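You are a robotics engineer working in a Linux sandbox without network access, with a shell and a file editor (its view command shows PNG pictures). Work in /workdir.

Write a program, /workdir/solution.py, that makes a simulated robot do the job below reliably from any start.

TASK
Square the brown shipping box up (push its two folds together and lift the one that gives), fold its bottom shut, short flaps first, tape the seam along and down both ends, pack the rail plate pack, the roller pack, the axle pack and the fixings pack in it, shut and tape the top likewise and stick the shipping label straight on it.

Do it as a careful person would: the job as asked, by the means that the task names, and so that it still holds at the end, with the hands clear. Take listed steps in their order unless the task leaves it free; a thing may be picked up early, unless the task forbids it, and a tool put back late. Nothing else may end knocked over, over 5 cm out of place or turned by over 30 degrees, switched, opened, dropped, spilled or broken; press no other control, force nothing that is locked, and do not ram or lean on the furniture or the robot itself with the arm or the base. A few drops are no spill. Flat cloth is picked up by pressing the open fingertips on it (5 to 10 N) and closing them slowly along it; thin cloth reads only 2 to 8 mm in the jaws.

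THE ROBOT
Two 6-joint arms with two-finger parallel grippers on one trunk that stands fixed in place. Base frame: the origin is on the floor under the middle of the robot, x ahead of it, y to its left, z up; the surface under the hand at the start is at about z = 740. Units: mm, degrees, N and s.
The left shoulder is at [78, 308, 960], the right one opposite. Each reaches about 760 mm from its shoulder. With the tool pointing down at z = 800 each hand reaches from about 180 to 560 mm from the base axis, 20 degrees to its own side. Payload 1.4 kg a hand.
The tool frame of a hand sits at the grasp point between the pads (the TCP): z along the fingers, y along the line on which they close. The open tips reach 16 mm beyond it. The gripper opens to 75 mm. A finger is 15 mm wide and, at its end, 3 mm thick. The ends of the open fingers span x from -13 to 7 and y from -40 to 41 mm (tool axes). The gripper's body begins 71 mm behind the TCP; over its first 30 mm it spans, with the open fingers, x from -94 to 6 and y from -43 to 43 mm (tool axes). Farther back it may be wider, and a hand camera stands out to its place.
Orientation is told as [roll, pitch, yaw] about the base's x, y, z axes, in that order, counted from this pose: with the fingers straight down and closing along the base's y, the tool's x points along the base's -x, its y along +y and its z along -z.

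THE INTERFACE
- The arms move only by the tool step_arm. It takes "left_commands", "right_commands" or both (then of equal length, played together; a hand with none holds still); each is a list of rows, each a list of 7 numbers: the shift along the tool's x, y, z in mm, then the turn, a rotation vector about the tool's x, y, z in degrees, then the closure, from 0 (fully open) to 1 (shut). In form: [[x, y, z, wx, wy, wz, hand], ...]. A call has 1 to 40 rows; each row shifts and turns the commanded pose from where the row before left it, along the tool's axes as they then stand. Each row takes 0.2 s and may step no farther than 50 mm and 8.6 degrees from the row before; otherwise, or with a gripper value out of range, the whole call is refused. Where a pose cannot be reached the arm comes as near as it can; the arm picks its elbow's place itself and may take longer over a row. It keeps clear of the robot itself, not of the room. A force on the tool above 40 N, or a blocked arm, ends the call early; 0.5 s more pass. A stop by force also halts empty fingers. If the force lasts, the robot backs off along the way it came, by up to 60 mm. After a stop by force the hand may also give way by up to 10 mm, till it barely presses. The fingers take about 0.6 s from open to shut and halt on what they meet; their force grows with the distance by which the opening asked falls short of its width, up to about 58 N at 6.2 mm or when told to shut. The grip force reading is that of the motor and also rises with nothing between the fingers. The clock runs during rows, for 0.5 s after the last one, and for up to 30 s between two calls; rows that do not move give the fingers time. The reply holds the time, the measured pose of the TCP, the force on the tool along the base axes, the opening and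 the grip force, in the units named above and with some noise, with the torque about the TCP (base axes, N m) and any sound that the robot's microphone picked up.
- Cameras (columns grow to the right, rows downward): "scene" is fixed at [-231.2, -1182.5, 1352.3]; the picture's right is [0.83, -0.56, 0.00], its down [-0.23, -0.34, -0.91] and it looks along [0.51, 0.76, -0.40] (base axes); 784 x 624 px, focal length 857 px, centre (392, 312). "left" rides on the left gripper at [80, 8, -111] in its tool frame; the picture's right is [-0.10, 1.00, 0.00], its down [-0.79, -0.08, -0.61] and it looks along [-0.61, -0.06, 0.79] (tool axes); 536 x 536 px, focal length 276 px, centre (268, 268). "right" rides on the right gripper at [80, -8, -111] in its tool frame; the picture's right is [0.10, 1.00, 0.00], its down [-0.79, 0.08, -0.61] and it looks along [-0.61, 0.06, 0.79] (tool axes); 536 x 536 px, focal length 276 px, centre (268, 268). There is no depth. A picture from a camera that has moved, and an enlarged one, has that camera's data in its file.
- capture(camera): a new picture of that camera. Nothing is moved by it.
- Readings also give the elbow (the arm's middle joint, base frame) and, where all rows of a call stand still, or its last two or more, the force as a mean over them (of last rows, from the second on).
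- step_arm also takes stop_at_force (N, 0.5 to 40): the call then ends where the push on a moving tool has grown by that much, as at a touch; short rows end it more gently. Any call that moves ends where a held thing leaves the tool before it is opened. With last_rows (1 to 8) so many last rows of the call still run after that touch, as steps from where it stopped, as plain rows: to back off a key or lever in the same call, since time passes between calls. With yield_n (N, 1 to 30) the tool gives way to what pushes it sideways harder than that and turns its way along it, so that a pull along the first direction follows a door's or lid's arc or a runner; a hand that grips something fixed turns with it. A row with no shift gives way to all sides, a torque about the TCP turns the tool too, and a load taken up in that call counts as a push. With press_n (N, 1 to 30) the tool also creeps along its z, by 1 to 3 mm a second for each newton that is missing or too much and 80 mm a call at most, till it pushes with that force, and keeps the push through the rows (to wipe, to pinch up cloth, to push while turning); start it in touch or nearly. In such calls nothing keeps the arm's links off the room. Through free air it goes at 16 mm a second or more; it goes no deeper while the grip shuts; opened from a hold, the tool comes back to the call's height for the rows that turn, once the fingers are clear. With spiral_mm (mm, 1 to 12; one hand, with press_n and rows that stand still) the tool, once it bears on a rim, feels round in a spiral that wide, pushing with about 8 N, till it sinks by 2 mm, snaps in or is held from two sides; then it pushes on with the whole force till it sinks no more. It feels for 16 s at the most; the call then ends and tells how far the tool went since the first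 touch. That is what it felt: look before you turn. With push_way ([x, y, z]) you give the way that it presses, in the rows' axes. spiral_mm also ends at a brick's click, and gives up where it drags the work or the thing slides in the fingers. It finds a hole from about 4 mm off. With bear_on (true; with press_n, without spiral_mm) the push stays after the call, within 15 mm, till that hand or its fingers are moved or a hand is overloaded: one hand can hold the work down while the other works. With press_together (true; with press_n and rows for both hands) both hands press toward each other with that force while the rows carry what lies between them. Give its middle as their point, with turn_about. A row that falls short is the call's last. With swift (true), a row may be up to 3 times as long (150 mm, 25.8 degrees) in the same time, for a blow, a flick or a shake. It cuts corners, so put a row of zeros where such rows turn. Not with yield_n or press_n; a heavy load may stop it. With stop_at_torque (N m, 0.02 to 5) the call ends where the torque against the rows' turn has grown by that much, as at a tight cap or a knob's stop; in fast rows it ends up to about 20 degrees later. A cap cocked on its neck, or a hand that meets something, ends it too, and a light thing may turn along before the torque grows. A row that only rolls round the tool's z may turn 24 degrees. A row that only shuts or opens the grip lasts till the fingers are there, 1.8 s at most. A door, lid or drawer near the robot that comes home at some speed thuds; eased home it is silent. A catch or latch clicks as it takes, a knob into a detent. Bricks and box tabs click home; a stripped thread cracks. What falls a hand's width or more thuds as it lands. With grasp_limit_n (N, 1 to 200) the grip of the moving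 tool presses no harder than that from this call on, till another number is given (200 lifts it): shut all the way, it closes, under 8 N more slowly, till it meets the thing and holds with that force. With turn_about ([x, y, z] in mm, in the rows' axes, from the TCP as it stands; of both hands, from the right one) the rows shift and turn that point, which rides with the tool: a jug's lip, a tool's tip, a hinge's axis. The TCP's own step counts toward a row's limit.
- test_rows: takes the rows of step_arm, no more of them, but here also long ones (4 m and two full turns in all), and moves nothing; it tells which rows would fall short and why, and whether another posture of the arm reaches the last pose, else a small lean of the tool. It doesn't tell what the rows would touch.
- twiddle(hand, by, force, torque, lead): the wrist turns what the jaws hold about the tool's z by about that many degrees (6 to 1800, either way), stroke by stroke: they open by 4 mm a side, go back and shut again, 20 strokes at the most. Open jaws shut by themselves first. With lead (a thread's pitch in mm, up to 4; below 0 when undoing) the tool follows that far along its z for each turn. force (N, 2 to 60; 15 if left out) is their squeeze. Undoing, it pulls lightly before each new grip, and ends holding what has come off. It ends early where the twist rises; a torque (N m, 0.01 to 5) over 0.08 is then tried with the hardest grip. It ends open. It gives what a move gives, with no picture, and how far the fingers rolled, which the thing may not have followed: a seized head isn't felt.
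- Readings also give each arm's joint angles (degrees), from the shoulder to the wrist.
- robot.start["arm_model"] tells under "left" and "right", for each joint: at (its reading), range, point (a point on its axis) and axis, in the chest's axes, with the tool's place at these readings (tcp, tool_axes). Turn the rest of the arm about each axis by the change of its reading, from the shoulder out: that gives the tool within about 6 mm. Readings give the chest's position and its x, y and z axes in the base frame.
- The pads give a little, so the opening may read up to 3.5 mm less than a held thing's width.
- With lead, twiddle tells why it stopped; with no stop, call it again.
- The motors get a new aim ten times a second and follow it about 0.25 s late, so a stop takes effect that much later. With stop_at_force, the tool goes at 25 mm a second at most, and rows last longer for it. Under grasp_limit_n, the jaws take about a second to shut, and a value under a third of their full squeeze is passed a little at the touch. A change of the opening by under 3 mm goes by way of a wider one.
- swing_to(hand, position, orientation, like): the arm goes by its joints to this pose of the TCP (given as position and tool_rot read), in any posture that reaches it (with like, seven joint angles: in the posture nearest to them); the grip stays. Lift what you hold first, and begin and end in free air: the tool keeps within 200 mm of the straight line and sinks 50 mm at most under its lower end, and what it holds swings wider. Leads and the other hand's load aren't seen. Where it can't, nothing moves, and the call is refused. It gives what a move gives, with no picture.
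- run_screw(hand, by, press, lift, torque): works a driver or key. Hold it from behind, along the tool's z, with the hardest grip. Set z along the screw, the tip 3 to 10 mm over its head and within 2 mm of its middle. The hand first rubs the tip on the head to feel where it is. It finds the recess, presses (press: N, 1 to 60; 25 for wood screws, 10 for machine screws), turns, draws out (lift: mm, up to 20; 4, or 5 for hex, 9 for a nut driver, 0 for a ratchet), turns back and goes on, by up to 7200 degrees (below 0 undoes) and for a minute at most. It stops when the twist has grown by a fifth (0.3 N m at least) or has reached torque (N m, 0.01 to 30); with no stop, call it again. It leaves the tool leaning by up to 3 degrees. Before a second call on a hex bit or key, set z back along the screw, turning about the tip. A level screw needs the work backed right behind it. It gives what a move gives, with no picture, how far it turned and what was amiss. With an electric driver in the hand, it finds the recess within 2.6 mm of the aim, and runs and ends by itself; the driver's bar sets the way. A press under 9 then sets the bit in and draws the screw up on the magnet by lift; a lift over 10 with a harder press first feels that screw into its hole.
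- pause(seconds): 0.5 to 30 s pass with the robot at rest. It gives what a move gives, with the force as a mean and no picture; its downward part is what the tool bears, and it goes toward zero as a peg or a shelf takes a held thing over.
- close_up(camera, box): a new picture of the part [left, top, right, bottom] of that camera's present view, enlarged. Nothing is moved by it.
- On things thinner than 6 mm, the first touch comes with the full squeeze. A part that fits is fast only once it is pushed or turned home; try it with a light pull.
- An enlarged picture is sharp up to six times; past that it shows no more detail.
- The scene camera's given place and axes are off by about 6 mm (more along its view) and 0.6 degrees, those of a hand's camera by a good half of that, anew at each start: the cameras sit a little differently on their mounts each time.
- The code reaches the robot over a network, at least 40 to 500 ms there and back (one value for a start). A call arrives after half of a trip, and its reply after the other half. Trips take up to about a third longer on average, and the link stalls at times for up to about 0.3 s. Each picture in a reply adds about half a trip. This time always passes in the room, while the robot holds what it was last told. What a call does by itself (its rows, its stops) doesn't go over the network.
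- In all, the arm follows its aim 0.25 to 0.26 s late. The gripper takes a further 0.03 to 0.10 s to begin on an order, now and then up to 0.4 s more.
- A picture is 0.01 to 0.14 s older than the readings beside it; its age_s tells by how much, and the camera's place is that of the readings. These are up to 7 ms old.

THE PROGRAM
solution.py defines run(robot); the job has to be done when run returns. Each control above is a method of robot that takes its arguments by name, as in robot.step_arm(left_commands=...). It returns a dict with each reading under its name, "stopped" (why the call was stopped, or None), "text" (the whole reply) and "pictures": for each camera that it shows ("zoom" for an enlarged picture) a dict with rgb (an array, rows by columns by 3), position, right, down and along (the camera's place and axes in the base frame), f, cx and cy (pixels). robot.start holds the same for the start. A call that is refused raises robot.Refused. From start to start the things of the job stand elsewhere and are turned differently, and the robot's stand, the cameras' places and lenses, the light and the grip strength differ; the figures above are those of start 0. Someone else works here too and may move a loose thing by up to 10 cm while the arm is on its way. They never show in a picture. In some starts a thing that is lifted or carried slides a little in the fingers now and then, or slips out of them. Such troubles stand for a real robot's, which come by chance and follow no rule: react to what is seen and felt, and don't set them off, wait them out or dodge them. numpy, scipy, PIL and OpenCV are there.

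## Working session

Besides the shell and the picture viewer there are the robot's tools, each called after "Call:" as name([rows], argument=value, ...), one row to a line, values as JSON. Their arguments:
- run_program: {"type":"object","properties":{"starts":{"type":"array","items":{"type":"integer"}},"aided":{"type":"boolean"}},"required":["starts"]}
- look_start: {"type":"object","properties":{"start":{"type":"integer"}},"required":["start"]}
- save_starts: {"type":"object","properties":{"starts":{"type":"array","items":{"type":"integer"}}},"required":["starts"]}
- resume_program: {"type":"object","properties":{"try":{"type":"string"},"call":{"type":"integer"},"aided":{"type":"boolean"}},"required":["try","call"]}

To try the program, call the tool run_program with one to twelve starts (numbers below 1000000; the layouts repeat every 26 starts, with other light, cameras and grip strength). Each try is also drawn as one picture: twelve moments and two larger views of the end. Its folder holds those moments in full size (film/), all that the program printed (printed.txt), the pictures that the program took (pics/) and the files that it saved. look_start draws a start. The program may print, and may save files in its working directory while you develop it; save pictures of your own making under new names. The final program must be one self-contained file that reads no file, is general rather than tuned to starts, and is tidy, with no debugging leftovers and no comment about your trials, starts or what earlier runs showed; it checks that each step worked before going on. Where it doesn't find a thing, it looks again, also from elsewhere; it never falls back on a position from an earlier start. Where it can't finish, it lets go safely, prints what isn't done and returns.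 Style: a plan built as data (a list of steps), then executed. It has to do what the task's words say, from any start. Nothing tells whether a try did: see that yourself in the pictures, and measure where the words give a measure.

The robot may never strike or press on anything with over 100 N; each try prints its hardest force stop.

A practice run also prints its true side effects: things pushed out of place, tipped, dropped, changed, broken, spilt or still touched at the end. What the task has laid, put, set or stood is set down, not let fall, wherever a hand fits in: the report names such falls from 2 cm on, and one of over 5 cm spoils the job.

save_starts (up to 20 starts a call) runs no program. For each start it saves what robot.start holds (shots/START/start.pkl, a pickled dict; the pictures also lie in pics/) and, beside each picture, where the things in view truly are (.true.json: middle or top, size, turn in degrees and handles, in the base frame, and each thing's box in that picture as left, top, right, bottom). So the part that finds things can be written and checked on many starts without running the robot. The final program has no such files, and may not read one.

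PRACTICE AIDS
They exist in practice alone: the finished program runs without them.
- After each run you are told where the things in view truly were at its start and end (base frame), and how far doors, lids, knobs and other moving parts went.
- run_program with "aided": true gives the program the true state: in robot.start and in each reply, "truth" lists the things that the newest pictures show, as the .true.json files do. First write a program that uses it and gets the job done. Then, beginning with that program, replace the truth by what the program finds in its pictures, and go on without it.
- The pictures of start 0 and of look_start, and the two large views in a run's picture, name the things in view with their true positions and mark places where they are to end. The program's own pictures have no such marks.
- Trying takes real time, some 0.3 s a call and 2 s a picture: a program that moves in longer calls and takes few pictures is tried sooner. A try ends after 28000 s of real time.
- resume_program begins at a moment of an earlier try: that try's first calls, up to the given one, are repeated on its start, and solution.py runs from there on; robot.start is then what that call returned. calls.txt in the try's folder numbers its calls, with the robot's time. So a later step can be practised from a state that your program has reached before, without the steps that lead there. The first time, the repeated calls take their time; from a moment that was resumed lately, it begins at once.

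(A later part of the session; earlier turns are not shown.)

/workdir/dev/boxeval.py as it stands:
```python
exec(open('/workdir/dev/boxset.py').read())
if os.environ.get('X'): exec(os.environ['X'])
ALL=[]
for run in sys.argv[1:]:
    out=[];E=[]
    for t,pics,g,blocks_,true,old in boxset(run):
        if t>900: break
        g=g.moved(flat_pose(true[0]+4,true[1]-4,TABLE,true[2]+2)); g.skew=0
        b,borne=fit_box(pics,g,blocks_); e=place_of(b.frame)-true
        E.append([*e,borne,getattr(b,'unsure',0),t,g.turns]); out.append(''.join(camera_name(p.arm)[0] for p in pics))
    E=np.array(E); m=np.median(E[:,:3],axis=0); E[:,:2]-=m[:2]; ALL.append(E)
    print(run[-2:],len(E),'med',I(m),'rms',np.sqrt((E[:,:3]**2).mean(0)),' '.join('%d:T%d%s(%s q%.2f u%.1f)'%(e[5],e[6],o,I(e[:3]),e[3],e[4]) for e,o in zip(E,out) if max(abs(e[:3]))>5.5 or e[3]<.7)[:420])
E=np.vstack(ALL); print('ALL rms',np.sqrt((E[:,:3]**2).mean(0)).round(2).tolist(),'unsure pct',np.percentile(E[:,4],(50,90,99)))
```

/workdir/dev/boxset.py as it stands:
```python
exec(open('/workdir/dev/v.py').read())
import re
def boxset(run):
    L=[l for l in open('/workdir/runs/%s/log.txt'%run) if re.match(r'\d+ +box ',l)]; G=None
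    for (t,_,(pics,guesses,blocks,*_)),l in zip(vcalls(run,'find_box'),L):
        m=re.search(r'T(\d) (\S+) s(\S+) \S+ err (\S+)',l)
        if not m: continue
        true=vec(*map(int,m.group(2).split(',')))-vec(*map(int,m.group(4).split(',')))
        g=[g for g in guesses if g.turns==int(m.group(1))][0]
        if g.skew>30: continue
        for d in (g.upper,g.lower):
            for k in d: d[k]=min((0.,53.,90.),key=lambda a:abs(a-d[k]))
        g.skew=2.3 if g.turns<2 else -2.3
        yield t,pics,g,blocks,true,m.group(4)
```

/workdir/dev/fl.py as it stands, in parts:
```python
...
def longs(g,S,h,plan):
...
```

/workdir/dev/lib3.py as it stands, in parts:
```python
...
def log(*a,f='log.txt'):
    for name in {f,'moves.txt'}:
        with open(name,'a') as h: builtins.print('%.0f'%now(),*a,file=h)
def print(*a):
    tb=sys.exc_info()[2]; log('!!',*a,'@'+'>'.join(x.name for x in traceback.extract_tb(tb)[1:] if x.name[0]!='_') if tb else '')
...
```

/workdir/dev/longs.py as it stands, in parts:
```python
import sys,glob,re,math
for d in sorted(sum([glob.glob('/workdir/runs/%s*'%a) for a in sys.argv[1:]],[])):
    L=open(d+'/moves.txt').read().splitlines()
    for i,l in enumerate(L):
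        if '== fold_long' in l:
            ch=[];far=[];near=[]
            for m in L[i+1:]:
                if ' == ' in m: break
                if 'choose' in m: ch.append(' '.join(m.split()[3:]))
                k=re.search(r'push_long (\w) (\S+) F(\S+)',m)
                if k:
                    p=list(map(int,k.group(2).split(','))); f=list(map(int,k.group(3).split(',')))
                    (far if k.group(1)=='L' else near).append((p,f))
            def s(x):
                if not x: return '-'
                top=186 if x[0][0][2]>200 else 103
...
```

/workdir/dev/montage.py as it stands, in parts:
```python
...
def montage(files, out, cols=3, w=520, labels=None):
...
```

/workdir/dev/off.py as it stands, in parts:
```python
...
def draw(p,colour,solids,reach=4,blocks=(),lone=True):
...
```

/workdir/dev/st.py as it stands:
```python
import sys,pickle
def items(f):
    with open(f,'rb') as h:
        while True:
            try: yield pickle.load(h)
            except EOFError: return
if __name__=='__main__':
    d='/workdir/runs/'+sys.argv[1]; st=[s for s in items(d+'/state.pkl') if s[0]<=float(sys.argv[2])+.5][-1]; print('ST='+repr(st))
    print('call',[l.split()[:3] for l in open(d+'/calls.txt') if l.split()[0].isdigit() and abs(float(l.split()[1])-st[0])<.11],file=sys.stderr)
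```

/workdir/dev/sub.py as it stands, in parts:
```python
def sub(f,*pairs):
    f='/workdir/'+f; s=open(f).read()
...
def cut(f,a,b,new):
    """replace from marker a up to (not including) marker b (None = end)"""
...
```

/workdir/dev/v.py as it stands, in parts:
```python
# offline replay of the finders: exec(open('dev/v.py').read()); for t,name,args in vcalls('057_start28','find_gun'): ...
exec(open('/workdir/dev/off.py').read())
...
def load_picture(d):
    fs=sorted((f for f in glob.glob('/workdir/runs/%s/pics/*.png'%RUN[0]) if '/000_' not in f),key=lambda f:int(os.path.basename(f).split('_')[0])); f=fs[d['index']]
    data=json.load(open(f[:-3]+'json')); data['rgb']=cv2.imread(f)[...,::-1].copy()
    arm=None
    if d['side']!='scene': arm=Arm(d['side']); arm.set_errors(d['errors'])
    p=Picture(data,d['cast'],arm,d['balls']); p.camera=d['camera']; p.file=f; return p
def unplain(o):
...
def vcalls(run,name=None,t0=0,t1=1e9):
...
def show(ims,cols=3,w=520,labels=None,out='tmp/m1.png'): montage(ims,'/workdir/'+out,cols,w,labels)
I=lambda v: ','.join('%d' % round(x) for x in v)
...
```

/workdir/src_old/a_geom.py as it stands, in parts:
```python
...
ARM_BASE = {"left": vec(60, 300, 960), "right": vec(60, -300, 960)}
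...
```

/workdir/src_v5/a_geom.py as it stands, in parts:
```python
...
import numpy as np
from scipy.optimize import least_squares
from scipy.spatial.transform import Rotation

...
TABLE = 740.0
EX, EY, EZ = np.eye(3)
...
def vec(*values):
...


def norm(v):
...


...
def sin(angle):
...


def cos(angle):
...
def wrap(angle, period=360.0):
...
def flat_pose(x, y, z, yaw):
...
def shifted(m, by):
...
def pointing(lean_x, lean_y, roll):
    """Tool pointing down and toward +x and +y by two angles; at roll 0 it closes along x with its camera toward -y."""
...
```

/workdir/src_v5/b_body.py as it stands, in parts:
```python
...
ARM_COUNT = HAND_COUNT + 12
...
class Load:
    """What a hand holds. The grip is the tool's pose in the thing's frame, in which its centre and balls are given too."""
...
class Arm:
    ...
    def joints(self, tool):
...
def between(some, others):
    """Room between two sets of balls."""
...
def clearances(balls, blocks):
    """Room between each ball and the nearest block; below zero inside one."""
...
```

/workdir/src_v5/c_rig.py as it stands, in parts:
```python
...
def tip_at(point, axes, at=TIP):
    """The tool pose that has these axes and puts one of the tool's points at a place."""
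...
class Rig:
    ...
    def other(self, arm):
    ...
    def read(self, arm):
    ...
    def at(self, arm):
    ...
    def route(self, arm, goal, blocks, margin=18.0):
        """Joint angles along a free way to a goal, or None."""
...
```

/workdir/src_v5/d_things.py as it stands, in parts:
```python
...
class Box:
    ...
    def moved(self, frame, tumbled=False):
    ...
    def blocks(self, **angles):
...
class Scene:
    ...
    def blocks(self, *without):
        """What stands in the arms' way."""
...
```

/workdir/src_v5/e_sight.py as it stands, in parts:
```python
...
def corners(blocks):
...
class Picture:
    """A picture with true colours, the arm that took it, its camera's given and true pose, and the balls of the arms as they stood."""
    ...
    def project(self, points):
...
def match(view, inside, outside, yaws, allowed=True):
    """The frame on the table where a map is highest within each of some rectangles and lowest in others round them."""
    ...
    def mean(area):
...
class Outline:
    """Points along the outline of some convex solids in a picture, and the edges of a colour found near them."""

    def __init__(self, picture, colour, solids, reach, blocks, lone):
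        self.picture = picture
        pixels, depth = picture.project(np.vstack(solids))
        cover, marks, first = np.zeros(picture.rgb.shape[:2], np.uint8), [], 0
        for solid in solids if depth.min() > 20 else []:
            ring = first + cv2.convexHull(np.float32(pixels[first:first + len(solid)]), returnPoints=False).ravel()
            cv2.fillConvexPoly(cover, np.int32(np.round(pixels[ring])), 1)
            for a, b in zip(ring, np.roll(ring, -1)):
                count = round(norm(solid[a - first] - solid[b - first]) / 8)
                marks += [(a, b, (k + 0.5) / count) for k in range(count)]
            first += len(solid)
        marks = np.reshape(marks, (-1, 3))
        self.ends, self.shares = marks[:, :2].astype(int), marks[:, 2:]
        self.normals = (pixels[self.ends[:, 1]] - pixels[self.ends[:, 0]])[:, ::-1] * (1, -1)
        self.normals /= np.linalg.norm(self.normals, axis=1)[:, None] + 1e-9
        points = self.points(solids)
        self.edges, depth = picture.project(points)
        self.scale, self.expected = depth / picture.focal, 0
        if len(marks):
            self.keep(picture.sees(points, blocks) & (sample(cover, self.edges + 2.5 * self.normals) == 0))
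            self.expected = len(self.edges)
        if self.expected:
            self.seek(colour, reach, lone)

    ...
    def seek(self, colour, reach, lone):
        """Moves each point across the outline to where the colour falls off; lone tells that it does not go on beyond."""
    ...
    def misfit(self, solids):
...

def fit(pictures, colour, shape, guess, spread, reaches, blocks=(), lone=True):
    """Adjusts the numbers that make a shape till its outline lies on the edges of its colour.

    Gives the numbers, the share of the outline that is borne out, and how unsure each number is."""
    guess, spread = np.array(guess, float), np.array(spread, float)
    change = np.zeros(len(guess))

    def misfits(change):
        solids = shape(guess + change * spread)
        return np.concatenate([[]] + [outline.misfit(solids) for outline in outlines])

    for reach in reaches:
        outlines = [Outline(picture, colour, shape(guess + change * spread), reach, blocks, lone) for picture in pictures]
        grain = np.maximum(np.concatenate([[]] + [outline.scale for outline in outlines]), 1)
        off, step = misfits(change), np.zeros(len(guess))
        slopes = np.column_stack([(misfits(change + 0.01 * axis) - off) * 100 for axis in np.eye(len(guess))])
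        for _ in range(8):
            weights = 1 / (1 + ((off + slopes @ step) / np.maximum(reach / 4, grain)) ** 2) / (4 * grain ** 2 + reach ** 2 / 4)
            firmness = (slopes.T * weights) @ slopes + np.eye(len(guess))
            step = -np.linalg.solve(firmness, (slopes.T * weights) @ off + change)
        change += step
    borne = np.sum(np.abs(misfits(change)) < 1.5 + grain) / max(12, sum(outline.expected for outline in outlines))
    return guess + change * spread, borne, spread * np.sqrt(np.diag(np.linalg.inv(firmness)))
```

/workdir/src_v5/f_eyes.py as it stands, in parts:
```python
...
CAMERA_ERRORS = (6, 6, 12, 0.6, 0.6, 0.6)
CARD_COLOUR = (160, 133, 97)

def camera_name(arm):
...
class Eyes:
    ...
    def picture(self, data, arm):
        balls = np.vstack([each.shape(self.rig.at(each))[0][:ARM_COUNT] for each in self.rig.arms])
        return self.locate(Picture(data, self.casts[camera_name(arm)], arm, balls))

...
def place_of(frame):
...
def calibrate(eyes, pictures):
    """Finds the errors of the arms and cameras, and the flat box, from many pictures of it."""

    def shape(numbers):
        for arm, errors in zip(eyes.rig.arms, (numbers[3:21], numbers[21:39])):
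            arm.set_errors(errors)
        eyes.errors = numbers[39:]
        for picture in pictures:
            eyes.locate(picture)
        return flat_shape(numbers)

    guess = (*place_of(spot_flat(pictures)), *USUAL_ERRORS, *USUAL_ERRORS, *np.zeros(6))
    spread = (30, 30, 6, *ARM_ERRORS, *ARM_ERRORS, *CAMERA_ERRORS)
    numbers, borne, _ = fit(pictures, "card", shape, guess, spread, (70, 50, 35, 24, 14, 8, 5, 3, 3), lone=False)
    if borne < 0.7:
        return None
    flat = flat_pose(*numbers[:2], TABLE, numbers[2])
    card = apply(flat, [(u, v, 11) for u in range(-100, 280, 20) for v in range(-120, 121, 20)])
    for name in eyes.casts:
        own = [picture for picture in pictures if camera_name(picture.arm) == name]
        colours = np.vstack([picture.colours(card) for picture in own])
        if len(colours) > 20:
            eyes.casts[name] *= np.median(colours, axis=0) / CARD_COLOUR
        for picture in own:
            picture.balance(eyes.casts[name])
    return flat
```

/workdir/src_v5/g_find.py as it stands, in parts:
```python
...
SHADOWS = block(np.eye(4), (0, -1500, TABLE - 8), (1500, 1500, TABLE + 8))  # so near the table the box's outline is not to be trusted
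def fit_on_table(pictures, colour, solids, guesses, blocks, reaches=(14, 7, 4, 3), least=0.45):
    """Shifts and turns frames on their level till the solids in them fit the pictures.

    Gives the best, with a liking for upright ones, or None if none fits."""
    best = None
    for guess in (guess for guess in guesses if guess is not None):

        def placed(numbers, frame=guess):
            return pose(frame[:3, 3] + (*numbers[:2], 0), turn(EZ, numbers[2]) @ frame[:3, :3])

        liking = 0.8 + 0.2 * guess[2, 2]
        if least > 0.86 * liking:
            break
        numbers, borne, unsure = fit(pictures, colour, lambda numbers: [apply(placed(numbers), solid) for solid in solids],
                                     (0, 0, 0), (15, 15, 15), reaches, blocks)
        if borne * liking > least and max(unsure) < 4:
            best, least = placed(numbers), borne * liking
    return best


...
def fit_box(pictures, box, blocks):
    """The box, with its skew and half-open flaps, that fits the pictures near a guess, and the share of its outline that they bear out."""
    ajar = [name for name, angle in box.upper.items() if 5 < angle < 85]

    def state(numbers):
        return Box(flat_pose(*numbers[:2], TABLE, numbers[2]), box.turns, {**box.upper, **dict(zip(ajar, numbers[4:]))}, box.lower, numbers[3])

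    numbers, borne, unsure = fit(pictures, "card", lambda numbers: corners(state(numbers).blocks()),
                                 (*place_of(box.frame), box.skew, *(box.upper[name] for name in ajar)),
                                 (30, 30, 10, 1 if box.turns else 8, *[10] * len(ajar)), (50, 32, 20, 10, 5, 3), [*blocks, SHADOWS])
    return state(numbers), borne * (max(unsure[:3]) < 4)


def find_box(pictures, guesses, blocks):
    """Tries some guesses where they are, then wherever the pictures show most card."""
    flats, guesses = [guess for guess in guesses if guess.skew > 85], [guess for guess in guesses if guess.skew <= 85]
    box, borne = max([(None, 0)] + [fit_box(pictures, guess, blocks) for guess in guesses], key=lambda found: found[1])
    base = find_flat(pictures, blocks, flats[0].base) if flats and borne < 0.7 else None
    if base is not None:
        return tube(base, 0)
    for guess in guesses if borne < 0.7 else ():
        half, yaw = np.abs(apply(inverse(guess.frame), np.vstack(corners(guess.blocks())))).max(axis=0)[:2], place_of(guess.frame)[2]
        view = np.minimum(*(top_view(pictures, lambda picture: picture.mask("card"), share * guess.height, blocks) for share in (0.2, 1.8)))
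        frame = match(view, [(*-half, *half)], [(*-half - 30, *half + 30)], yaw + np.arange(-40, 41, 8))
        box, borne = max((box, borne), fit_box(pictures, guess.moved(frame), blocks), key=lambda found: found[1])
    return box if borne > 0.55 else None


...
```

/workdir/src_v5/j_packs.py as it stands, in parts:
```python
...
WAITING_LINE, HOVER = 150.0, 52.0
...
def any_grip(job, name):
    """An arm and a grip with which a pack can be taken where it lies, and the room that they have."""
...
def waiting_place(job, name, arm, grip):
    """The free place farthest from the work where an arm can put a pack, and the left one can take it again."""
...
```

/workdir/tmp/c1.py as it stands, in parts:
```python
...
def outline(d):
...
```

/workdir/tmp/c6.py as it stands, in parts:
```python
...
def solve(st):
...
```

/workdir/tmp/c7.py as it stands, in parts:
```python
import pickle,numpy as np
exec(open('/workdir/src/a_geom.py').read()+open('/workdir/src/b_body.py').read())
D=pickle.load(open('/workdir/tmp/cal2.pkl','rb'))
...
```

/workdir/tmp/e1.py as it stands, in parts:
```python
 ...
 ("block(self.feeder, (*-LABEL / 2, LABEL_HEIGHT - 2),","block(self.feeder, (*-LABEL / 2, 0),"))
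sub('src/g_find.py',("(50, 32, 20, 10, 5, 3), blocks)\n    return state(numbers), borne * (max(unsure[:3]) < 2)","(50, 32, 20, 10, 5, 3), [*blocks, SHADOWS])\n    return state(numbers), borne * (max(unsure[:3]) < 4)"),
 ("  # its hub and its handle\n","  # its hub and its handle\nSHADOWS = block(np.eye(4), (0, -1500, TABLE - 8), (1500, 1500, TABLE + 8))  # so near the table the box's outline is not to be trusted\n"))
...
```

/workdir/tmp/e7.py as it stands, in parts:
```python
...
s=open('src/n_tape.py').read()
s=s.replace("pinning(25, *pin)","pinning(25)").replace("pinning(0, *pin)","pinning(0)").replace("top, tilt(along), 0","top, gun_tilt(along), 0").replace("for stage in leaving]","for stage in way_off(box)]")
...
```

```bash
cd /workdir
cat dev/off.py | head -40; cat dev/sub.py; ls runs/05[789]* -d; time python3 dev/boxeval.py 060_start30 060_start37 060_start41 060_start38 060_start40
```

```text
exec(open('/workdir/dev/scan.py').read())
from montage import montage
def load_survey(path):
    D,TR,st=pickle.load(open(path,'rb'))
    robot=NS(start=st,pause=lambda **k:D[0]['before']); g=Rig(robot); eyes=Eyes(g); views=[]
    for d in D:
        g.reply={**d['before'],**d['reply']}; A={'left':g.left,'right':g.right}.get(d['cam'])
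        views.append(eyes.picture(d['data'],A))
    return g,eyes,views,TR,D
def draw(p,colour,solids,reach=4,blocks=(),lone=True):
    im=np.clip(p.rgb[...,::-1],0,255).astype(np.uint8).copy()
    o=Outline(p,colour,solids,reach,blocks,lone)
    for s in solids:
        uv,d=p.project(s)
        if d.min()>20: cv2.polylines(im,[cv2.convexHull(np.int32(uv*16))],True,(255,255,0),1,cv2.LINE_AA,4)
    for e in o.edges[:len(o.scale)]: cv2.circle(im,(int(round(e[0])),int(round(e[1]))),1,(0,0,255),-1)
    return im

def ready(n):
    g,eyes,views,TR,D=load_survey(f'runs/056_start{n}/survey.pkl')
    try:
        E,eyes.errors,F,eyes.casts=pickle.load(open(f'tmp/cal{n}.pkl','rb'))
        for a,e in zip(g.arms,E): a.set_errors(e)
        for p in views: eyes.locate(p); p.balance(eyes.casts[camera_name(p.arm)])
    except Exception:
        F=calibrate(eyes,views); pickle.dump(([a.errors for a in g.arms],eyes.errors,F,eyes.casts),open(f'tmp/cal{n}.pkl','wb'))
    return g,eyes,views,TR,F
def sub(f,*pairs):
    f='/workdir/'+f; s=open(f).read()
    for a,b in pairs:
        assert a in s,(f,a); s=s.replace(a,b)
    open(f,'w').write(s)
def cut(f,a,b,new):
    """replace from marker a up to (not including) marker b (None = end)"""
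    f='/workdir/'+f; s=open(f).read(); i=s.index(a); j=len(s) if b is None else s.index(b,i+1)
    open(f,'w').write(s[:i]+new+s[j:])
runs/057_start28
runs/057_start39
runs/057_start42
runs/057_start48
runs/058_start29
runs/058_start31
runs/058_start32
runs/058_start33
runs/058_start34
runs/058_start35
runs/059_start32
30 6 med 3,0,0 rms [7.1 8.  1.2] 305:T0sl(16,-9,2 q0.00 u0.0) 338:T1slrslr(-4,-2,1 q0.55 u0.0) 348:T1slr(-4,12,0 q0.54 u0.0) 407:T1slr(3,-12,-1 q0.58 u0.0) 439:T1slr(-3,2,0 q0.61 u0.0)
37 12 med 2,2,0 rms [1.5 3.4 1. ] 236:T1sl(-2,-8,-1 q0.81 u0.0) 248:T1slr(1,1,0 q0.63 u0.0) 258:T1slr(-1,-7,-2 q0.85 u0.0) 272:T1slr(1,1,-1 q0.62 u0.0) 295:T1slr(-2,-1,1 q0.68 u0.0) 428:T1slr(0,1,0 q0.63 u0.0)
41 21 med 3,2,1 rms [2.2 4.2 1. ] 211:T0slr(-2,2,2 q0.00 u0.0) 225:T1slr(2,-7,1 q0.85 u0.0) 236:T1slr(-2,1,-2 q0.62 u0.0) 246:T1slr(4,-10,0 q0.82 u0.0) 261:T1slr(-2,0,-1 q0.62 u0.0) 270:T1slr(3,-9,1 q0.82 u0.0) 285:T1slr(-1,1,-1 q0.67 u0.0) 295:T1slr(3,-10,1 q0.84 u0.0) 310:T1slr(-1,1,-1 q0.67 u0.0) 333:T1slr(-2,0,0 q0.56 u0.0)
38 5 med 1,-1,0 rms [ 2.9 13.   2.2] 281:T0slr(-5,29,-5 q0.10 u0.0)
40 35 med 1,-1,0 rms [1.9 2.9 1.2] 235:T1slr(-2,-1,2 q0.67 u0.0) 257:T1slr(-1,-1,1 q0.67 u0.0) 341:T1slr(3,3,-1 q0.64 u0.0) 357:T1sr(3,4,-2 q0.63 u0.0) 447:T1sl(-2,-2,-3 q0.67 u0.0) 579:T3sl(3,2,-4 q0.66 u0.0) 601:T3slr(0,4,1 q0.58 u0.0) 614:T3l(1,-2,0 q0.61 u0.0) 647:T3l(4,-4,-1 q0.66 u0.0) 701:T3l(1,-4,1 q0.68 u0.0) 719:T3slr(0,5,1 q0.63 u0.0) 731:T3l(2,-1,1 q0.64 u0.0) 750:T3slr(2,6,0 q0.92 u0.0) 760:T3slr(-2,0,-1 q0.68 u0.0) 803:T3slr(-1,-1,0 q0.6
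ALL rms [2.77, 5.1, 1.21] unsure pct [0. 0. 0.]
real	0m16.301s
user	0m16.131s
sys	0m0.461s
```

```bash
cd /workdir && python3 - <<'E'
exec(open('dev/boxset.py').read())
ims=[]
for run,ts,med in (('060_start41',(246,261),(3,2)),):
  for t,pics,g,blocks_,true,old in boxset(run):
    if round(t) in ts:
        g=g.moved(flat_pose(true[0]+med[0],true[1]+med[1],TABLE,true[2]))
        for p in pics:
            im=draw(p,'card',corners(g.blocks()),10,[*blocks_,SHADOWS])
            uv=p.project(np.vstack(corners(g.blocks())))[0]; lo=np.clip(uv.min(0)-25,0,p.size).astype(int); hi=np.clip(uv.max(0)+25,0,p.size).astype(int)
            ims.append(im[lo[1]:hi[1],lo[0]:hi[0]])
show(ims,3,500)
E
```

```text
(no output)
```

View /workdir/tmp/m1.png

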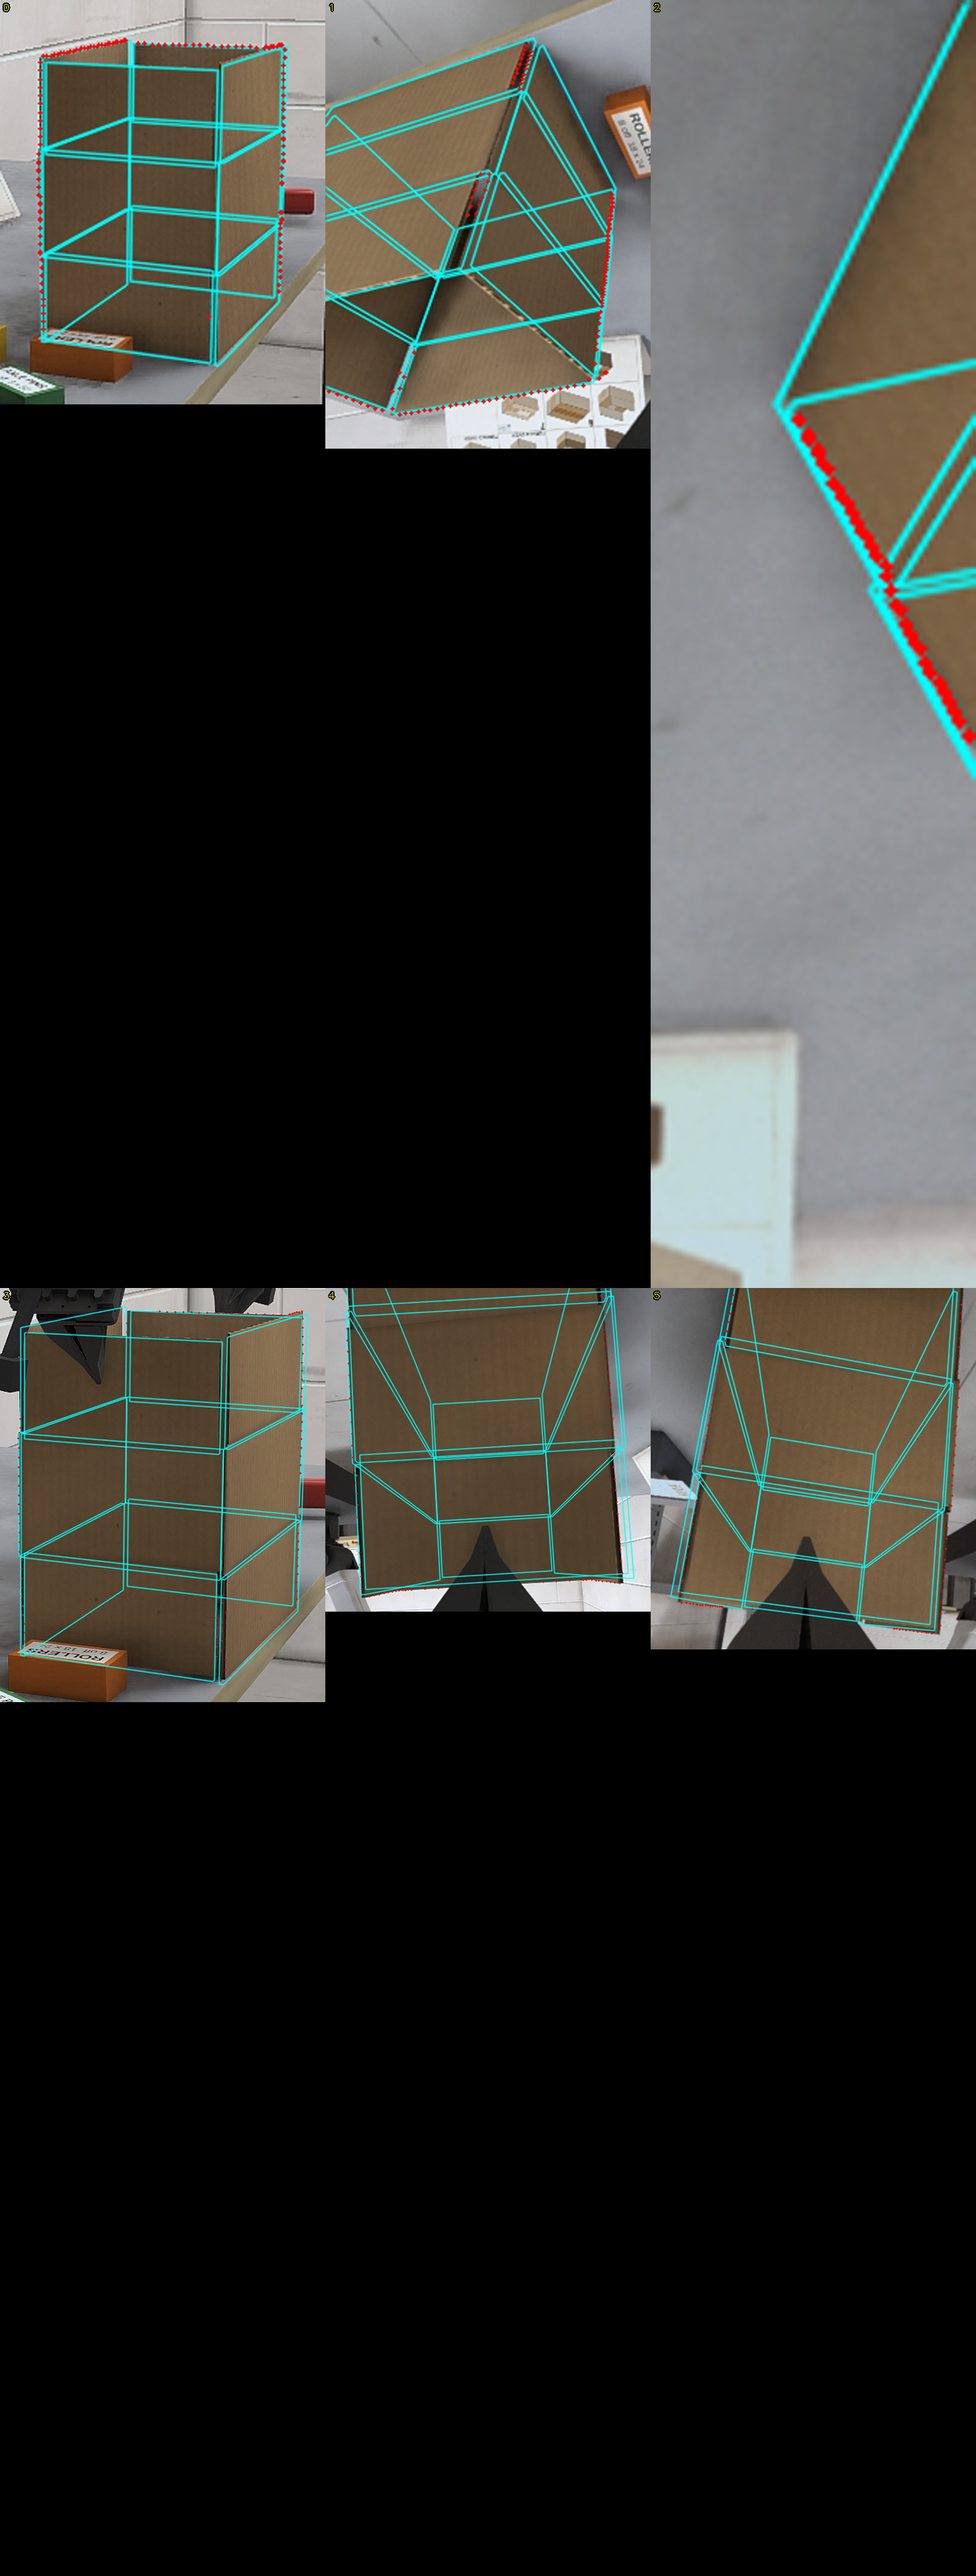

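```bash
cd /workdir && cat dev/montage.py | head -20; python3 - <<'E'
import sys; sys.path.insert(0,'dev')
from sub import *
cut('src/e_sight.py','def fit(',None,'''def fit(pictures, colour, shape, guess, spread, reaches, blocks=(), lone=True, play=1.0):
    """Adjusts the numbers that make a shape till its outline lies on the edges of its colour; with play each picture may shift a little.

    Gives the numbers, the share of the outline that is borne out, and how unsure each number is."""
    guess, spread, count = np.array(guess, float), np.array(spread, float), len(guess)
    change = np.zeros(count + 2 * len(pictures))

    def misfits(change):
        solids = shape(guess + change[:count] * spread)
        return np.concatenate([[]] + [outline.misfit(solids) for outline in outlines]) + shifts @ change[count:]

    for reach in reaches:
        outlines = [Outline(picture, colour, shape(guess + change[:count] * spread), reach, blocks, lone, play, shift)
                    for picture, shift in zip(pictures, change[count:].reshape(-1, 2))]
        grain = np.maximum(np.concatenate([[]] + [outline.scale for outline in outlines]), 1)
        shifts = block_diag(np.zeros((0, 0)), *(outline.normals * outline.play for outline in outlines))
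        off, step = misfits(change), np.zeros(len(change))
        slopes = np.column_stack([(misfits(change + 0.01 * axis) - off) * 100 for axis in np.eye(count, len(change))] + [shifts])
        for _ in range(8):
            weights = 1 / (1 + ((off + slopes @ step) / np.maximum(reach / 4, grain)) ** 2) / (4 * grain ** 2 + reach ** 2 / 4)
            firmness = (slopes.T * weights) @ slopes + np.eye(len(change))
            step = -np.linalg.solve(firmness, (slopes.T * weights) @ off + change)
        change += step
    borne = np.sum(np.abs(misfits(change)) < 1.5 + grain) / max(12, sum(outline.expected for outline in outlines))
    return guess + change[:count] * spread, borne, spread * np.sqrt(np.diag(np.linalg.inv(firmness))[:count])


''')
sub('src/e_sight.py',('def __init__(self, picture, colour, solids, reach, blocks, lone):\n        self.picture = picture\n        pixels, depth = picture.project(np.vstack(solids))\n',
 'def __init__(self, picture, colour, solids, reach, blocks, lone, play, shift):\n        pixels, depth = picture.project(np.vstack(solids))\n        self.picture, self.play = picture, play * (1 + depth.mean() / 350)\n'),
 ('            self.seek(colour, reach, lone)','            self.edges += self.play * shift / self.scale[:, None]\n            self.seek(colour, reach, lone)'))
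sub('src/a_geom.py',('from scipy.optimize import least_squares\n','from scipy.linalg import block_diag\n'))
sub('src/f_eyes.py',('lone=False)','lone=False, play=0)'),
 ('balls = np.vstack([each.shape(self.rig.at(each))[0][:ARM_COUNT] for each in self.rig.arms])','balls = np.vstack([ARM_FEET] + [each.shape(self.rig.at(each))[0][:ARM_COUNT] for each in self.rig.arms])'),
 ('CARD_COLOUR =','ARM_FEET = np.array([(*(base - down * EZ), 42) for base in ARM_BASE.values() for down in (45, 85)])\nCARD_COLOUR ='))
sub('dev/off.py',('o=Outline(p,colour,solids,reach,blocks,lone)','o=Outline(p,colour,solids,reach,blocks,lone,0,np.zeros(2))'))
sub('dev/v.py',("p=Picture(data,d['cast'],arm,d['balls'])","p=Picture(data,d['cast'],arm,np.vstack([ARM_FEET,d['balls']]))"))
E
grep -n least_squares src/*.py dev/scan.py dev/off.py; python3 dev/boxeval.py 060_start30 060_start37 060_start41 060_start40
```

```text
import sys, cv2, numpy as np
def montage(files, out, cols=3, w=520, labels=None):
    ims=[]
    for i,f in enumerate(files):
        im=cv2.imread(f) if isinstance(f,str) else f
        s=w/im.shape[1]
        im=cv2.resize(im,(w,int(round(im.shape[0]*s))),interpolation=cv2.INTER_AREA if s<1 else cv2.INTER_CUBIC)
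        t=labels[i] if labels else (f.split('/')[-1] if isinstance(f,str) else str(i))
        cv2.putText(im,t,(4,16),cv2.FONT_HERSHEY_SIMPLEX,0.5,(0,0,0),3)
        cv2.putText(im,t,(4,16),cv2.FONT_HERSHEY_SIMPLEX,0.5,(0,255,255),1)
        ims.append(im)
    h=max(i.shape[0] for i in ims)
    ims=[np.pad(i,((0,h-i.shape[0]),(0,0),(0,0))) for i in ims]
    while len(ims)%cols: ims.append(np.zeros_like(ims[0]))
    rows=[np.hstack(ims[i:i+cols]) for i in range(0,len(ims),cols)]
    cv2.imwrite(out,np.vstack(rows))
if __name__=='__main__':
    montage(sys.argv[4:],sys.argv[1],int(sys.argv[2]),int(sys.argv[3]))
30 6 med -1,0,0 rms [3.8 4.  0.9] 305:T0sl(9,6,0 q0.00 u0.0) 338:T1slrslr(0,-5,-1 q0.70 u0.0) 407:T1slr(-1,-5,-2 q0.62 u0.0)
37 12 med 2,3,0 rms [2.1 3.5 1. ] 222:T0sl(2,2,0 q0.00 u0.0) 236:T1sl(-3,-7,-1 q0.84 u0.0) 258:T1slr(2,-8,-1 q0.89 u0.0) 428:T1slr(-1,0,0 q0.68 u0.0)
41 21 med 2,1,1 rms [1.8 2.9 0.9] 211:T0slr(1,-1,2 q0.00 u0.0) 236:T1slr(0,-7,0 q0.84 u0.0)
40 35 med 1,0,0 rms [2.  3.3 1. ] 566:T2sl(-3,-4,0 q0.00 u0.0) 601:T3slr(-1,1,0 q0.65 u0.0) 614:T3l(0,-3,0 q0.59 u0.0) 647:T3l(3,-9,0 q0.69 u0.0) 701:T3l(3,-9,1 q0.77 u0.0) 719:T3slr(0,3,0 q0.65 u0.0) 731:T3l(2,-2,1 q0.63 u0.0)
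ALL rms [2.18, 3.26, 0.94] unsure pct [0. 0. 0.]
```

```bash
cd /workdir && python3 - <<'E'
import sys; sys.path.insert(0,'dev')
from sub import *
sub('dev/montage.py',("        s=w/im.shape[1]\n","        im=np.pad(im,((0,0),(0,max(0,im.shape[0]-im.shape[1])),(0,0))); s=w/im.shape[1]\n"))
sub('src/e_sight.py',('blocks=(), lone=True, play=1.0):','blocks=(), lone=True, play=True):'),
 ('; with play each picture may shift a little.','; with play the pictures may shift against each other.'),
 ('reach, blocks, lone, play, shift)\n                    for','reach, blocks, lone, play and len(pictures) > 1, shift)\n                    for'))
sub('src/f_eyes.py',('play=0)','play=False)'))
cut('src/g_find.py','    numbers, borne, unsure = fit(pictures, "card", lambda numbers: corners(state','def find_box','''    guess = vec(*place_of(box.frame), box.skew, *(box.upper[name] for name in ajar))
    spread = (30, 30, 10, 1 if box.turns else 8, *(10 if box.upper[name] > 15 else 2 for name in ajar))
    numbers, borne, unsure = fit(pictures, "card", lambda numbers: corners(state(numbers).blocks()), guess, spread, (50, 32, 20, 10, 5, 3), [*blocks, SHADOWS])
    doubt = unsure ** 2 / (unsure ** 2 + 16 + (numbers - guess) ** 2 / 4)
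    return state(numbers + doubt * (guess - numbers)), borne * (max(unsure[:3]) < 10)


''')
sub('src/g_find.py',('max(unsure) < 4:','max(unsure) < 7:'))
E
cat > dev/thingeval.py <<'E'
exec(open('/workdir/dev/v.py').read())
import re
if os.environ.get('X'): exec(os.environ['X'])
ALL={}
for run in sys.argv[1:]:
  for kind,fn in (('pack',find_pack),('gun',find_gun)):
    L=[l for l in open('/workdir/runs/%s/log.txt'%run) if re.match(r'\d+ +%s '%kind,l)]; E=[]; out=[]
    for (t,_,a),l in zip(vcalls(run,'find_'+kind),L):
        m=re.search(r' (-?\d+,-?\d+,-?\d+) err (\S+)',l)
        if not m or len(a[0])>9: continue
        old=vec(*map(int,m.group(2).split(','))); true=vec(*map(int,m.group(1).split(',')))-old
        r=fn(*a)
        if r is None: out.append('%d:NONE'%t); continue
        e=place_of(r)-true; e[2]=wrap(e[2],180); E.append([*e,*old])
        if max(abs(e))>6: out.append('%d:%s(%s was %s)'%(t,''.join(camera_name(p.arm)[0] for p in a[0]),I(e),I(old)))
    if E: ALL.setdefault(kind,[]).extend(E)
    if out: print(run[-2:],kind,len(E),*out)
for k,E in ALL.items(): print(k,len(E),'rms new/old',np.sqrt((np.array(E)**2).mean(0)).round(2).tolist())
E
(python3 dev/thingeval.py 060_start{30,37,41,40,36,52,53,38} > tmp/te.txt 2>&1 &); python3 dev/boxeval.py 060_start{30,37,41,40,36,52,53} | cut -c1-250; sleep 5; cat tmp/te.txt
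```

```text
30 6 med 0,-1,0 rms [2.6 2.6 0.9] 305:T0sl(6,0,1 q0.96 u0.0) 338:T1slrslr(0,-4,-1 q0.70 u0.0) 407:T1slr(-1,-4,-1 q0.62 u0.0)
37 12 med 2,2,0 rms [1.9 3.  0.9] 236:T1sl(-2,-6,-1 q0.84 u0.0) 258:T1slr(1,-6,-1 q0.89 u0.0) 428:T1slr(-1,1,0 q0.68 u0.0)
41 21 med 2,0,1 rms [1.8 2.8 0.9] 236:T1slr(-1,-6,0 q0.84 u0.0)
40 35 med 2,-1,0 rms [1.8 2.5 1. ] 601:T3slr(-1,1,0 q0.65 u0.0) 614:T3l(0,-3,1 q0.61 u0.0) 647:T3l(3,-4,-1 q0.66 u0.0) 701:T3l(1,-4,1 q0.68 u0.0) 719:T3slr(0,3,0 q0.65 u0.0) 731:T3l(2,-2,1 q0.64 u0.0)
36 33 med 2,-1,0 rms [1.6 3.1 0.6] 670:T3slr(1,6,0 q0.86 u0.0) 722:T3sl(0,8,0 q0.82 u0.0) 732:T3sl(-3,10,0 q0.83 u0.0)
52 34 med 1,-1,0 rms [2.  2.4 0.7] 263:T1sl(-6,1,-2 q0.75 u0.0) 747:T3sl(-1,9,0 q0.90 u0.0)
53 35 med 3,-1,0 rms [1.6 2.5 0.9] 546:T3sl(1,1,0 q0.65 u0.0) 568:T3slr(0,5,-1 q0.70 u0.0) 802:T3sl(1,1,0 q0.69 u0.0)
ALL rms [1.79, 2.68, 0.84] unsure pct [0. 0. 0.]
```

```bash
cd /workdir && cat tmp/te.txt; python3 - <<'E'
exec(open('dev/boxset.py').read())
ims=[]
for run,ts,med in (('060_start36',(732,),(2,-1)),('060_start52',(747,),(1,-1)),('060_start37',(236,),(2,2))):
  for t,pics,g,blocks_,true,old in boxset(run):
    if round(t) in ts:
        g=g.moved(flat_pose(true[0]+med[0],true[1]+med[1],TABLE,true[2]))
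        for p in pics:
            im=draw(p,'card',corners(g.blocks()),10,[*blocks_,SHADOWS])
            uv=p.project(np.vstack(corners(g.blocks())))[0]; lo=np.clip(uv.min(0)-25,0,p.size).astype(int); hi=np.clip(uv.max(0)+25,0,p.size).astype(int)
            ims.append(im[lo[1]:hi[1],lo[0]:hi[0]])
show(ims[::2]+ims[1::2],3,500)
E
```

```text
(no output)
```

View /workdir/tmp/m1.png

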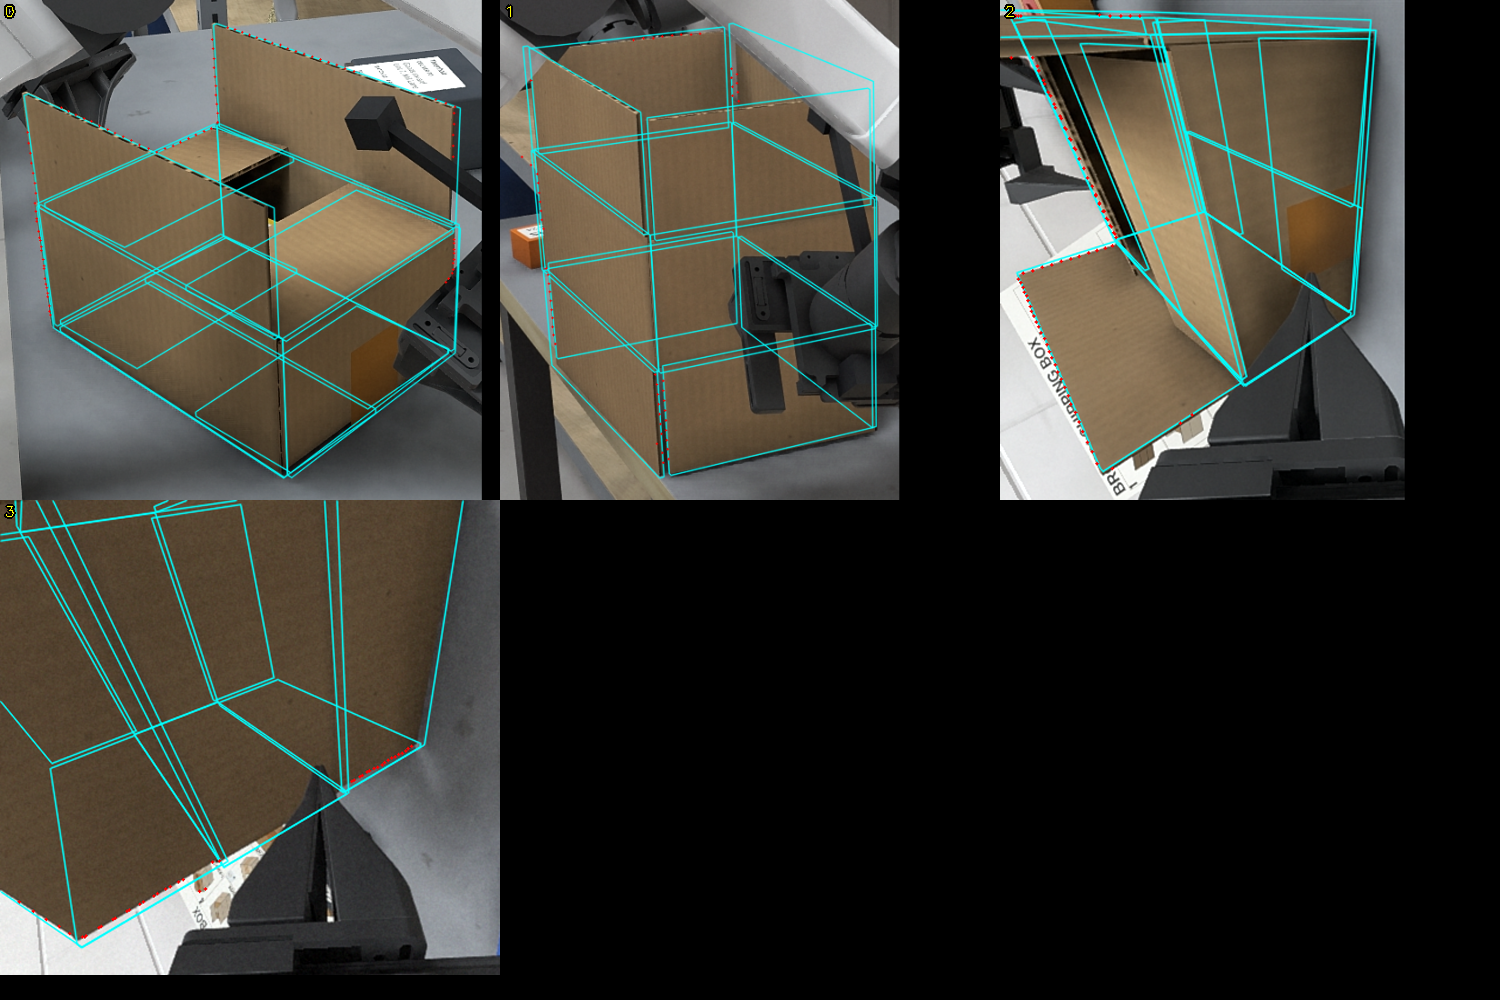

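```bash
cd /workdir && cat tmp/te.txt; cat > tmp/wrong.py <<'E'
exec(open('dev/boxset.py').read())
rng=np.random.default_rng(0)
for run in sys.argv[1:]:
  W=[];D=[]
  for i,(t,pics,g,blocks_,true,old) in enumerate(boxset(run)):
    if i%2: continue
    g=g.moved(flat_pose(true[0],true[1],TABLE,true[2]))
    if g.turns<3: W.append(fit_box(pics,g.moved(g.frame,True),blocks_)[1])
    a=rng.uniform(0,360); d=rng.uniform(50,100)
    b,q=fit_box(pics,g.moved(flat_pose(true[0]+d*cos(a),true[1]+d*sin(a),TABLE,true[2]+rng.uniform(-15,15))),blocks_)
    D.append('%d:%.2f'%(norm((place_of(b.frame)-true)*(1,1,2)),q))
  print(run,'wrong turns',np.round(W,2).tolist()); print('  displaced',*D)
E
python3 tmp/wrong.py 060_start36 060_start41 060_start53; cat tmp/te.txt
```

```text
060_start36 wrong turns [0.33, 0.0, 0.24, 0.18, 0.42, 0.64, 0.54, 0.6]
  displaced 1:0.93 25:0.88 0:0.79 2:0.96 1:0.99 103:0.45 45:0.40 54:0.31 44:0.24 122:0.00 3:1.00 3:1.00 97:0.00 2:0.84 6:0.85 2:0.97 62:0.43 2:0.93 2:0.93 6:0.91 1:0.93 2:0.94
060_start41 wrong turns [0.18, 0.0, 0.13, 0.13, 0.12, 0.12, 0.39, 0.4, 0.22, 0.33, 0.33]
  displaced 4:0.90 73:0.63 96:0.00 34:0.52 8:0.70 65:0.00 3:0.90 3:0.96 4:0.91 9:0.76 123:0.12
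060_start53 wrong turns [0.23, 0.0, 0.22, 0.32, 0.36, 0.5, 0.37, 0.6]
  displaced 4:0.92 64:0.24 1:0.81 5:0.81 31:0.37 1:0.81 54:0.64 3:0.80 4:0.72 3:1.00 79:0.00 6:0.82 91:0.00 2:0.78 17:0.55 89:0.00 70:0.00 81:0.09 2:0.90 4:0.93 66:0.33 78:0.17
```

```bash
cd /workdir && cat tmp/te.txt; cat dev/why.py; grep -n "no free way" runs/060_start{30,41}/log.txt | cut -c1-200; python3 - <<'E'
exec(open('dev/v.py').read())
import re
t=[float(l.split()[0]) for l in open('runs/060_start41/log.txt') if 'no free way' in l][0]
job=state('060_start41',t); s=job.scene; box=s.box; L,R=job.rig.arms
print(place_of(box.frame),box.upper,place_of(s.feeder),place_of(s.board))
g=box.frame @ tip_at((-60, 0, box.top + 75), pointing(28, 0, -90)); L.opening=70
b,sp=L.shape(g); print(L.joints(g)-L.errors[:6],sp,clearances(b,s.blocks('gun')).min())
E
```

```text
exec(open('/workdir/dev/scan.py').read())
def why(arm,cases,opening):
    out=[]
    for i,(tool,blocks,*others) in enumerate(cases):
        balls,spare=arm.shape(tool,opening); room=clearances(balls,blocks); w=room.copy(); w[:4]=99; w[4:8]=4*w[4:8]+40; w[8:FINGER_COUNT]=2*w[8:FINGER_COUNT]+18; k=int(w[:ARM_COUNT].argmin())
        b=min(blocks,key=lambda b:clearances(balls[k:k+1],[b])[0]) if blocks else None
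        o=[round(between(balls,x)-10) for x in others]
        if min(2*spare,w[k],*o)<12: out.append('  case%d spare %d q=%s ball%d %d vs %s %s'%(i,2*spare,arm.joints(tool).round(),k,w[k],b and (b[0][:3,3].round(),b[1].round()),o))
    print('\n'.join(out))
_bp=best_posture
def best_posture(arm,cases,spans,opening=0.0,tries=100):
    p,r=_bp(arm,cases,spans,opening,tries)
    if r<LIMIT[0]: print(arm.side,round(r),p.round()); why(arm,list(cases(*p)),opening)
    return p,r
LIMIT=[4]
runs/060_start30/log.txt:19:166 !! Trouble: there is no free way for the left arm @clear_work_place>set_pack_aside>travel
runs/060_start41/log.txt:117:475 !! Trouble: there is no free way for the left arm @tape_seam>roll_tape_on>hold_seam>travel
runs/060_start41/log.txt:135:513 !! Trouble: there is no free way for the left arm @tape_seam>roll_tape_on>hold_seam>travel
runs/060_start41/log.txt:153:549 !! Trouble: there is no free way for the left arm @tape_seam>roll_tape_on>hold_seam>travel
runs/060_start41/log.txt:171:586 !! Trouble: there is no free way for the left arm @tape_seam>roll_tape_on>hold_seam>travel
[ 484.4 -130.8  -54.4] {'left': 90.0, 'right': 90.0, 'far': 54.79504040196586, 'near': 54.18125597349837} [142.  538.9 -81.4] [ 820. -224.  -12.]
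[-43.2  57.7  14.3  82.6  -6.4   7.8] -10.69084127563093 29.127296618374878
```

```bash
cd /workdir && cat tmp/te.txt; sed -n 1,26p runs/060_start30/log.txt | cut -c1-120; python3 - <<'E'
exec(open('dev/v.py').read())
import time
job=state('060_start30',166); s=job.scene; L,R=job.rig.arms; name=L.load.name; print(name,job.time,s.left_edge)
grip=L.load.grip; load=L.load; L.load=Load()
a,g0,r=any_grip(job,name); place=waiting_place(job,name,L,g0); L.load=load; print(place_of(place),g0[:3,3],grip[:3,3])
goal=shifted(place@grip,HOVER*EZ); others=R.shape(job.rig.at(R))[0]
for e in (job.rig.aim[L],goal):
    b,sp=L.shape(e); c=clearances(b,s.blocks(name)); print(L.joints(e)-L.errors[:6],sp,c.min(),c.argmin(),between(b,others))
t=time.time(); print(job.rig.route(L,goal,s.blocks(name)) is None,time.time()-t)
E
```

```text
1 == survey (1)
69 calibrated q0.93/6.0 3,0 1,1,4,-3 2,1,-1,5
69   board 536,-152,-3 edges 168,500
69   feeder 16 491,201,-1 err -2,2,0 q0.83/0.9
69   gun 16 544,-517,21 err 4,1,1 q0.87/0.9
69   pack 16 rail 351,59,7 err -1,0,1 q0.06/2.2
69   pack 16 roll 225,145,167 err -6,3,0 q0.18/3.3
69   pack 16 NONE q0.16/9.4 ['axle']
69   pack 3 axle 228,306,33 err -6,31,-2 q0.45/3.0
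69   pack 16 NONE q0.16/3.1 ['fixings']
69   pack 3 NONE q0.31/3.9 ['fixings']
108   pack 3 NONE q0.33/3.9 ['fixings']
114   pack 6 fixi 339,271,150 err -4,28,0 q0.37/1.8
114 == clear_work_place (212)
124   pack 3 rail 354,57,7 err 2,-2,1 q0.05/13.2
138   in_hand  rail 0,1,0 0,0,0
147   pack 3 rail 394,364,11 err -2,-2,1 q0.02/14.6
156   pack 2 roll 231,138,167 err 0,-4,0 q0.19/4.8
166 !! Trouble: there is no free way for the left arm @clear_work_place>set_pack_aside>travel
166 == let_go (265)
180 == look_again (275)
180   box 3 T0 346,-202,-86 s88 0,0,0,0 err 2,0,0 q0.72/0.5 W? b?/?/0/? t?/?/0/?
180 == see_gun (278)
180   gun 3 543,-519,20 err 3,0,0 q0.79/1.8
180 == see_pack rail plate (279)
180   pack 3 NONE q0.06/3.9 ['rail plate']
roller 165.8 500.0
[310.  196.   -2.6] [ 5.6  1.1 10.5] [ 8.3  2.4 12.1]
[-29.5  25.4 118.4  48.3 -13.8 -17.9] 39.6518356429448 26.824385549026715 40 316.925637540526
[-16.2  35.4 102.3  57.2  -4.6 -16.6] 30.8459867107115 22.50824675175634 16 363.3554634711219
False 0.007750749588012695
```

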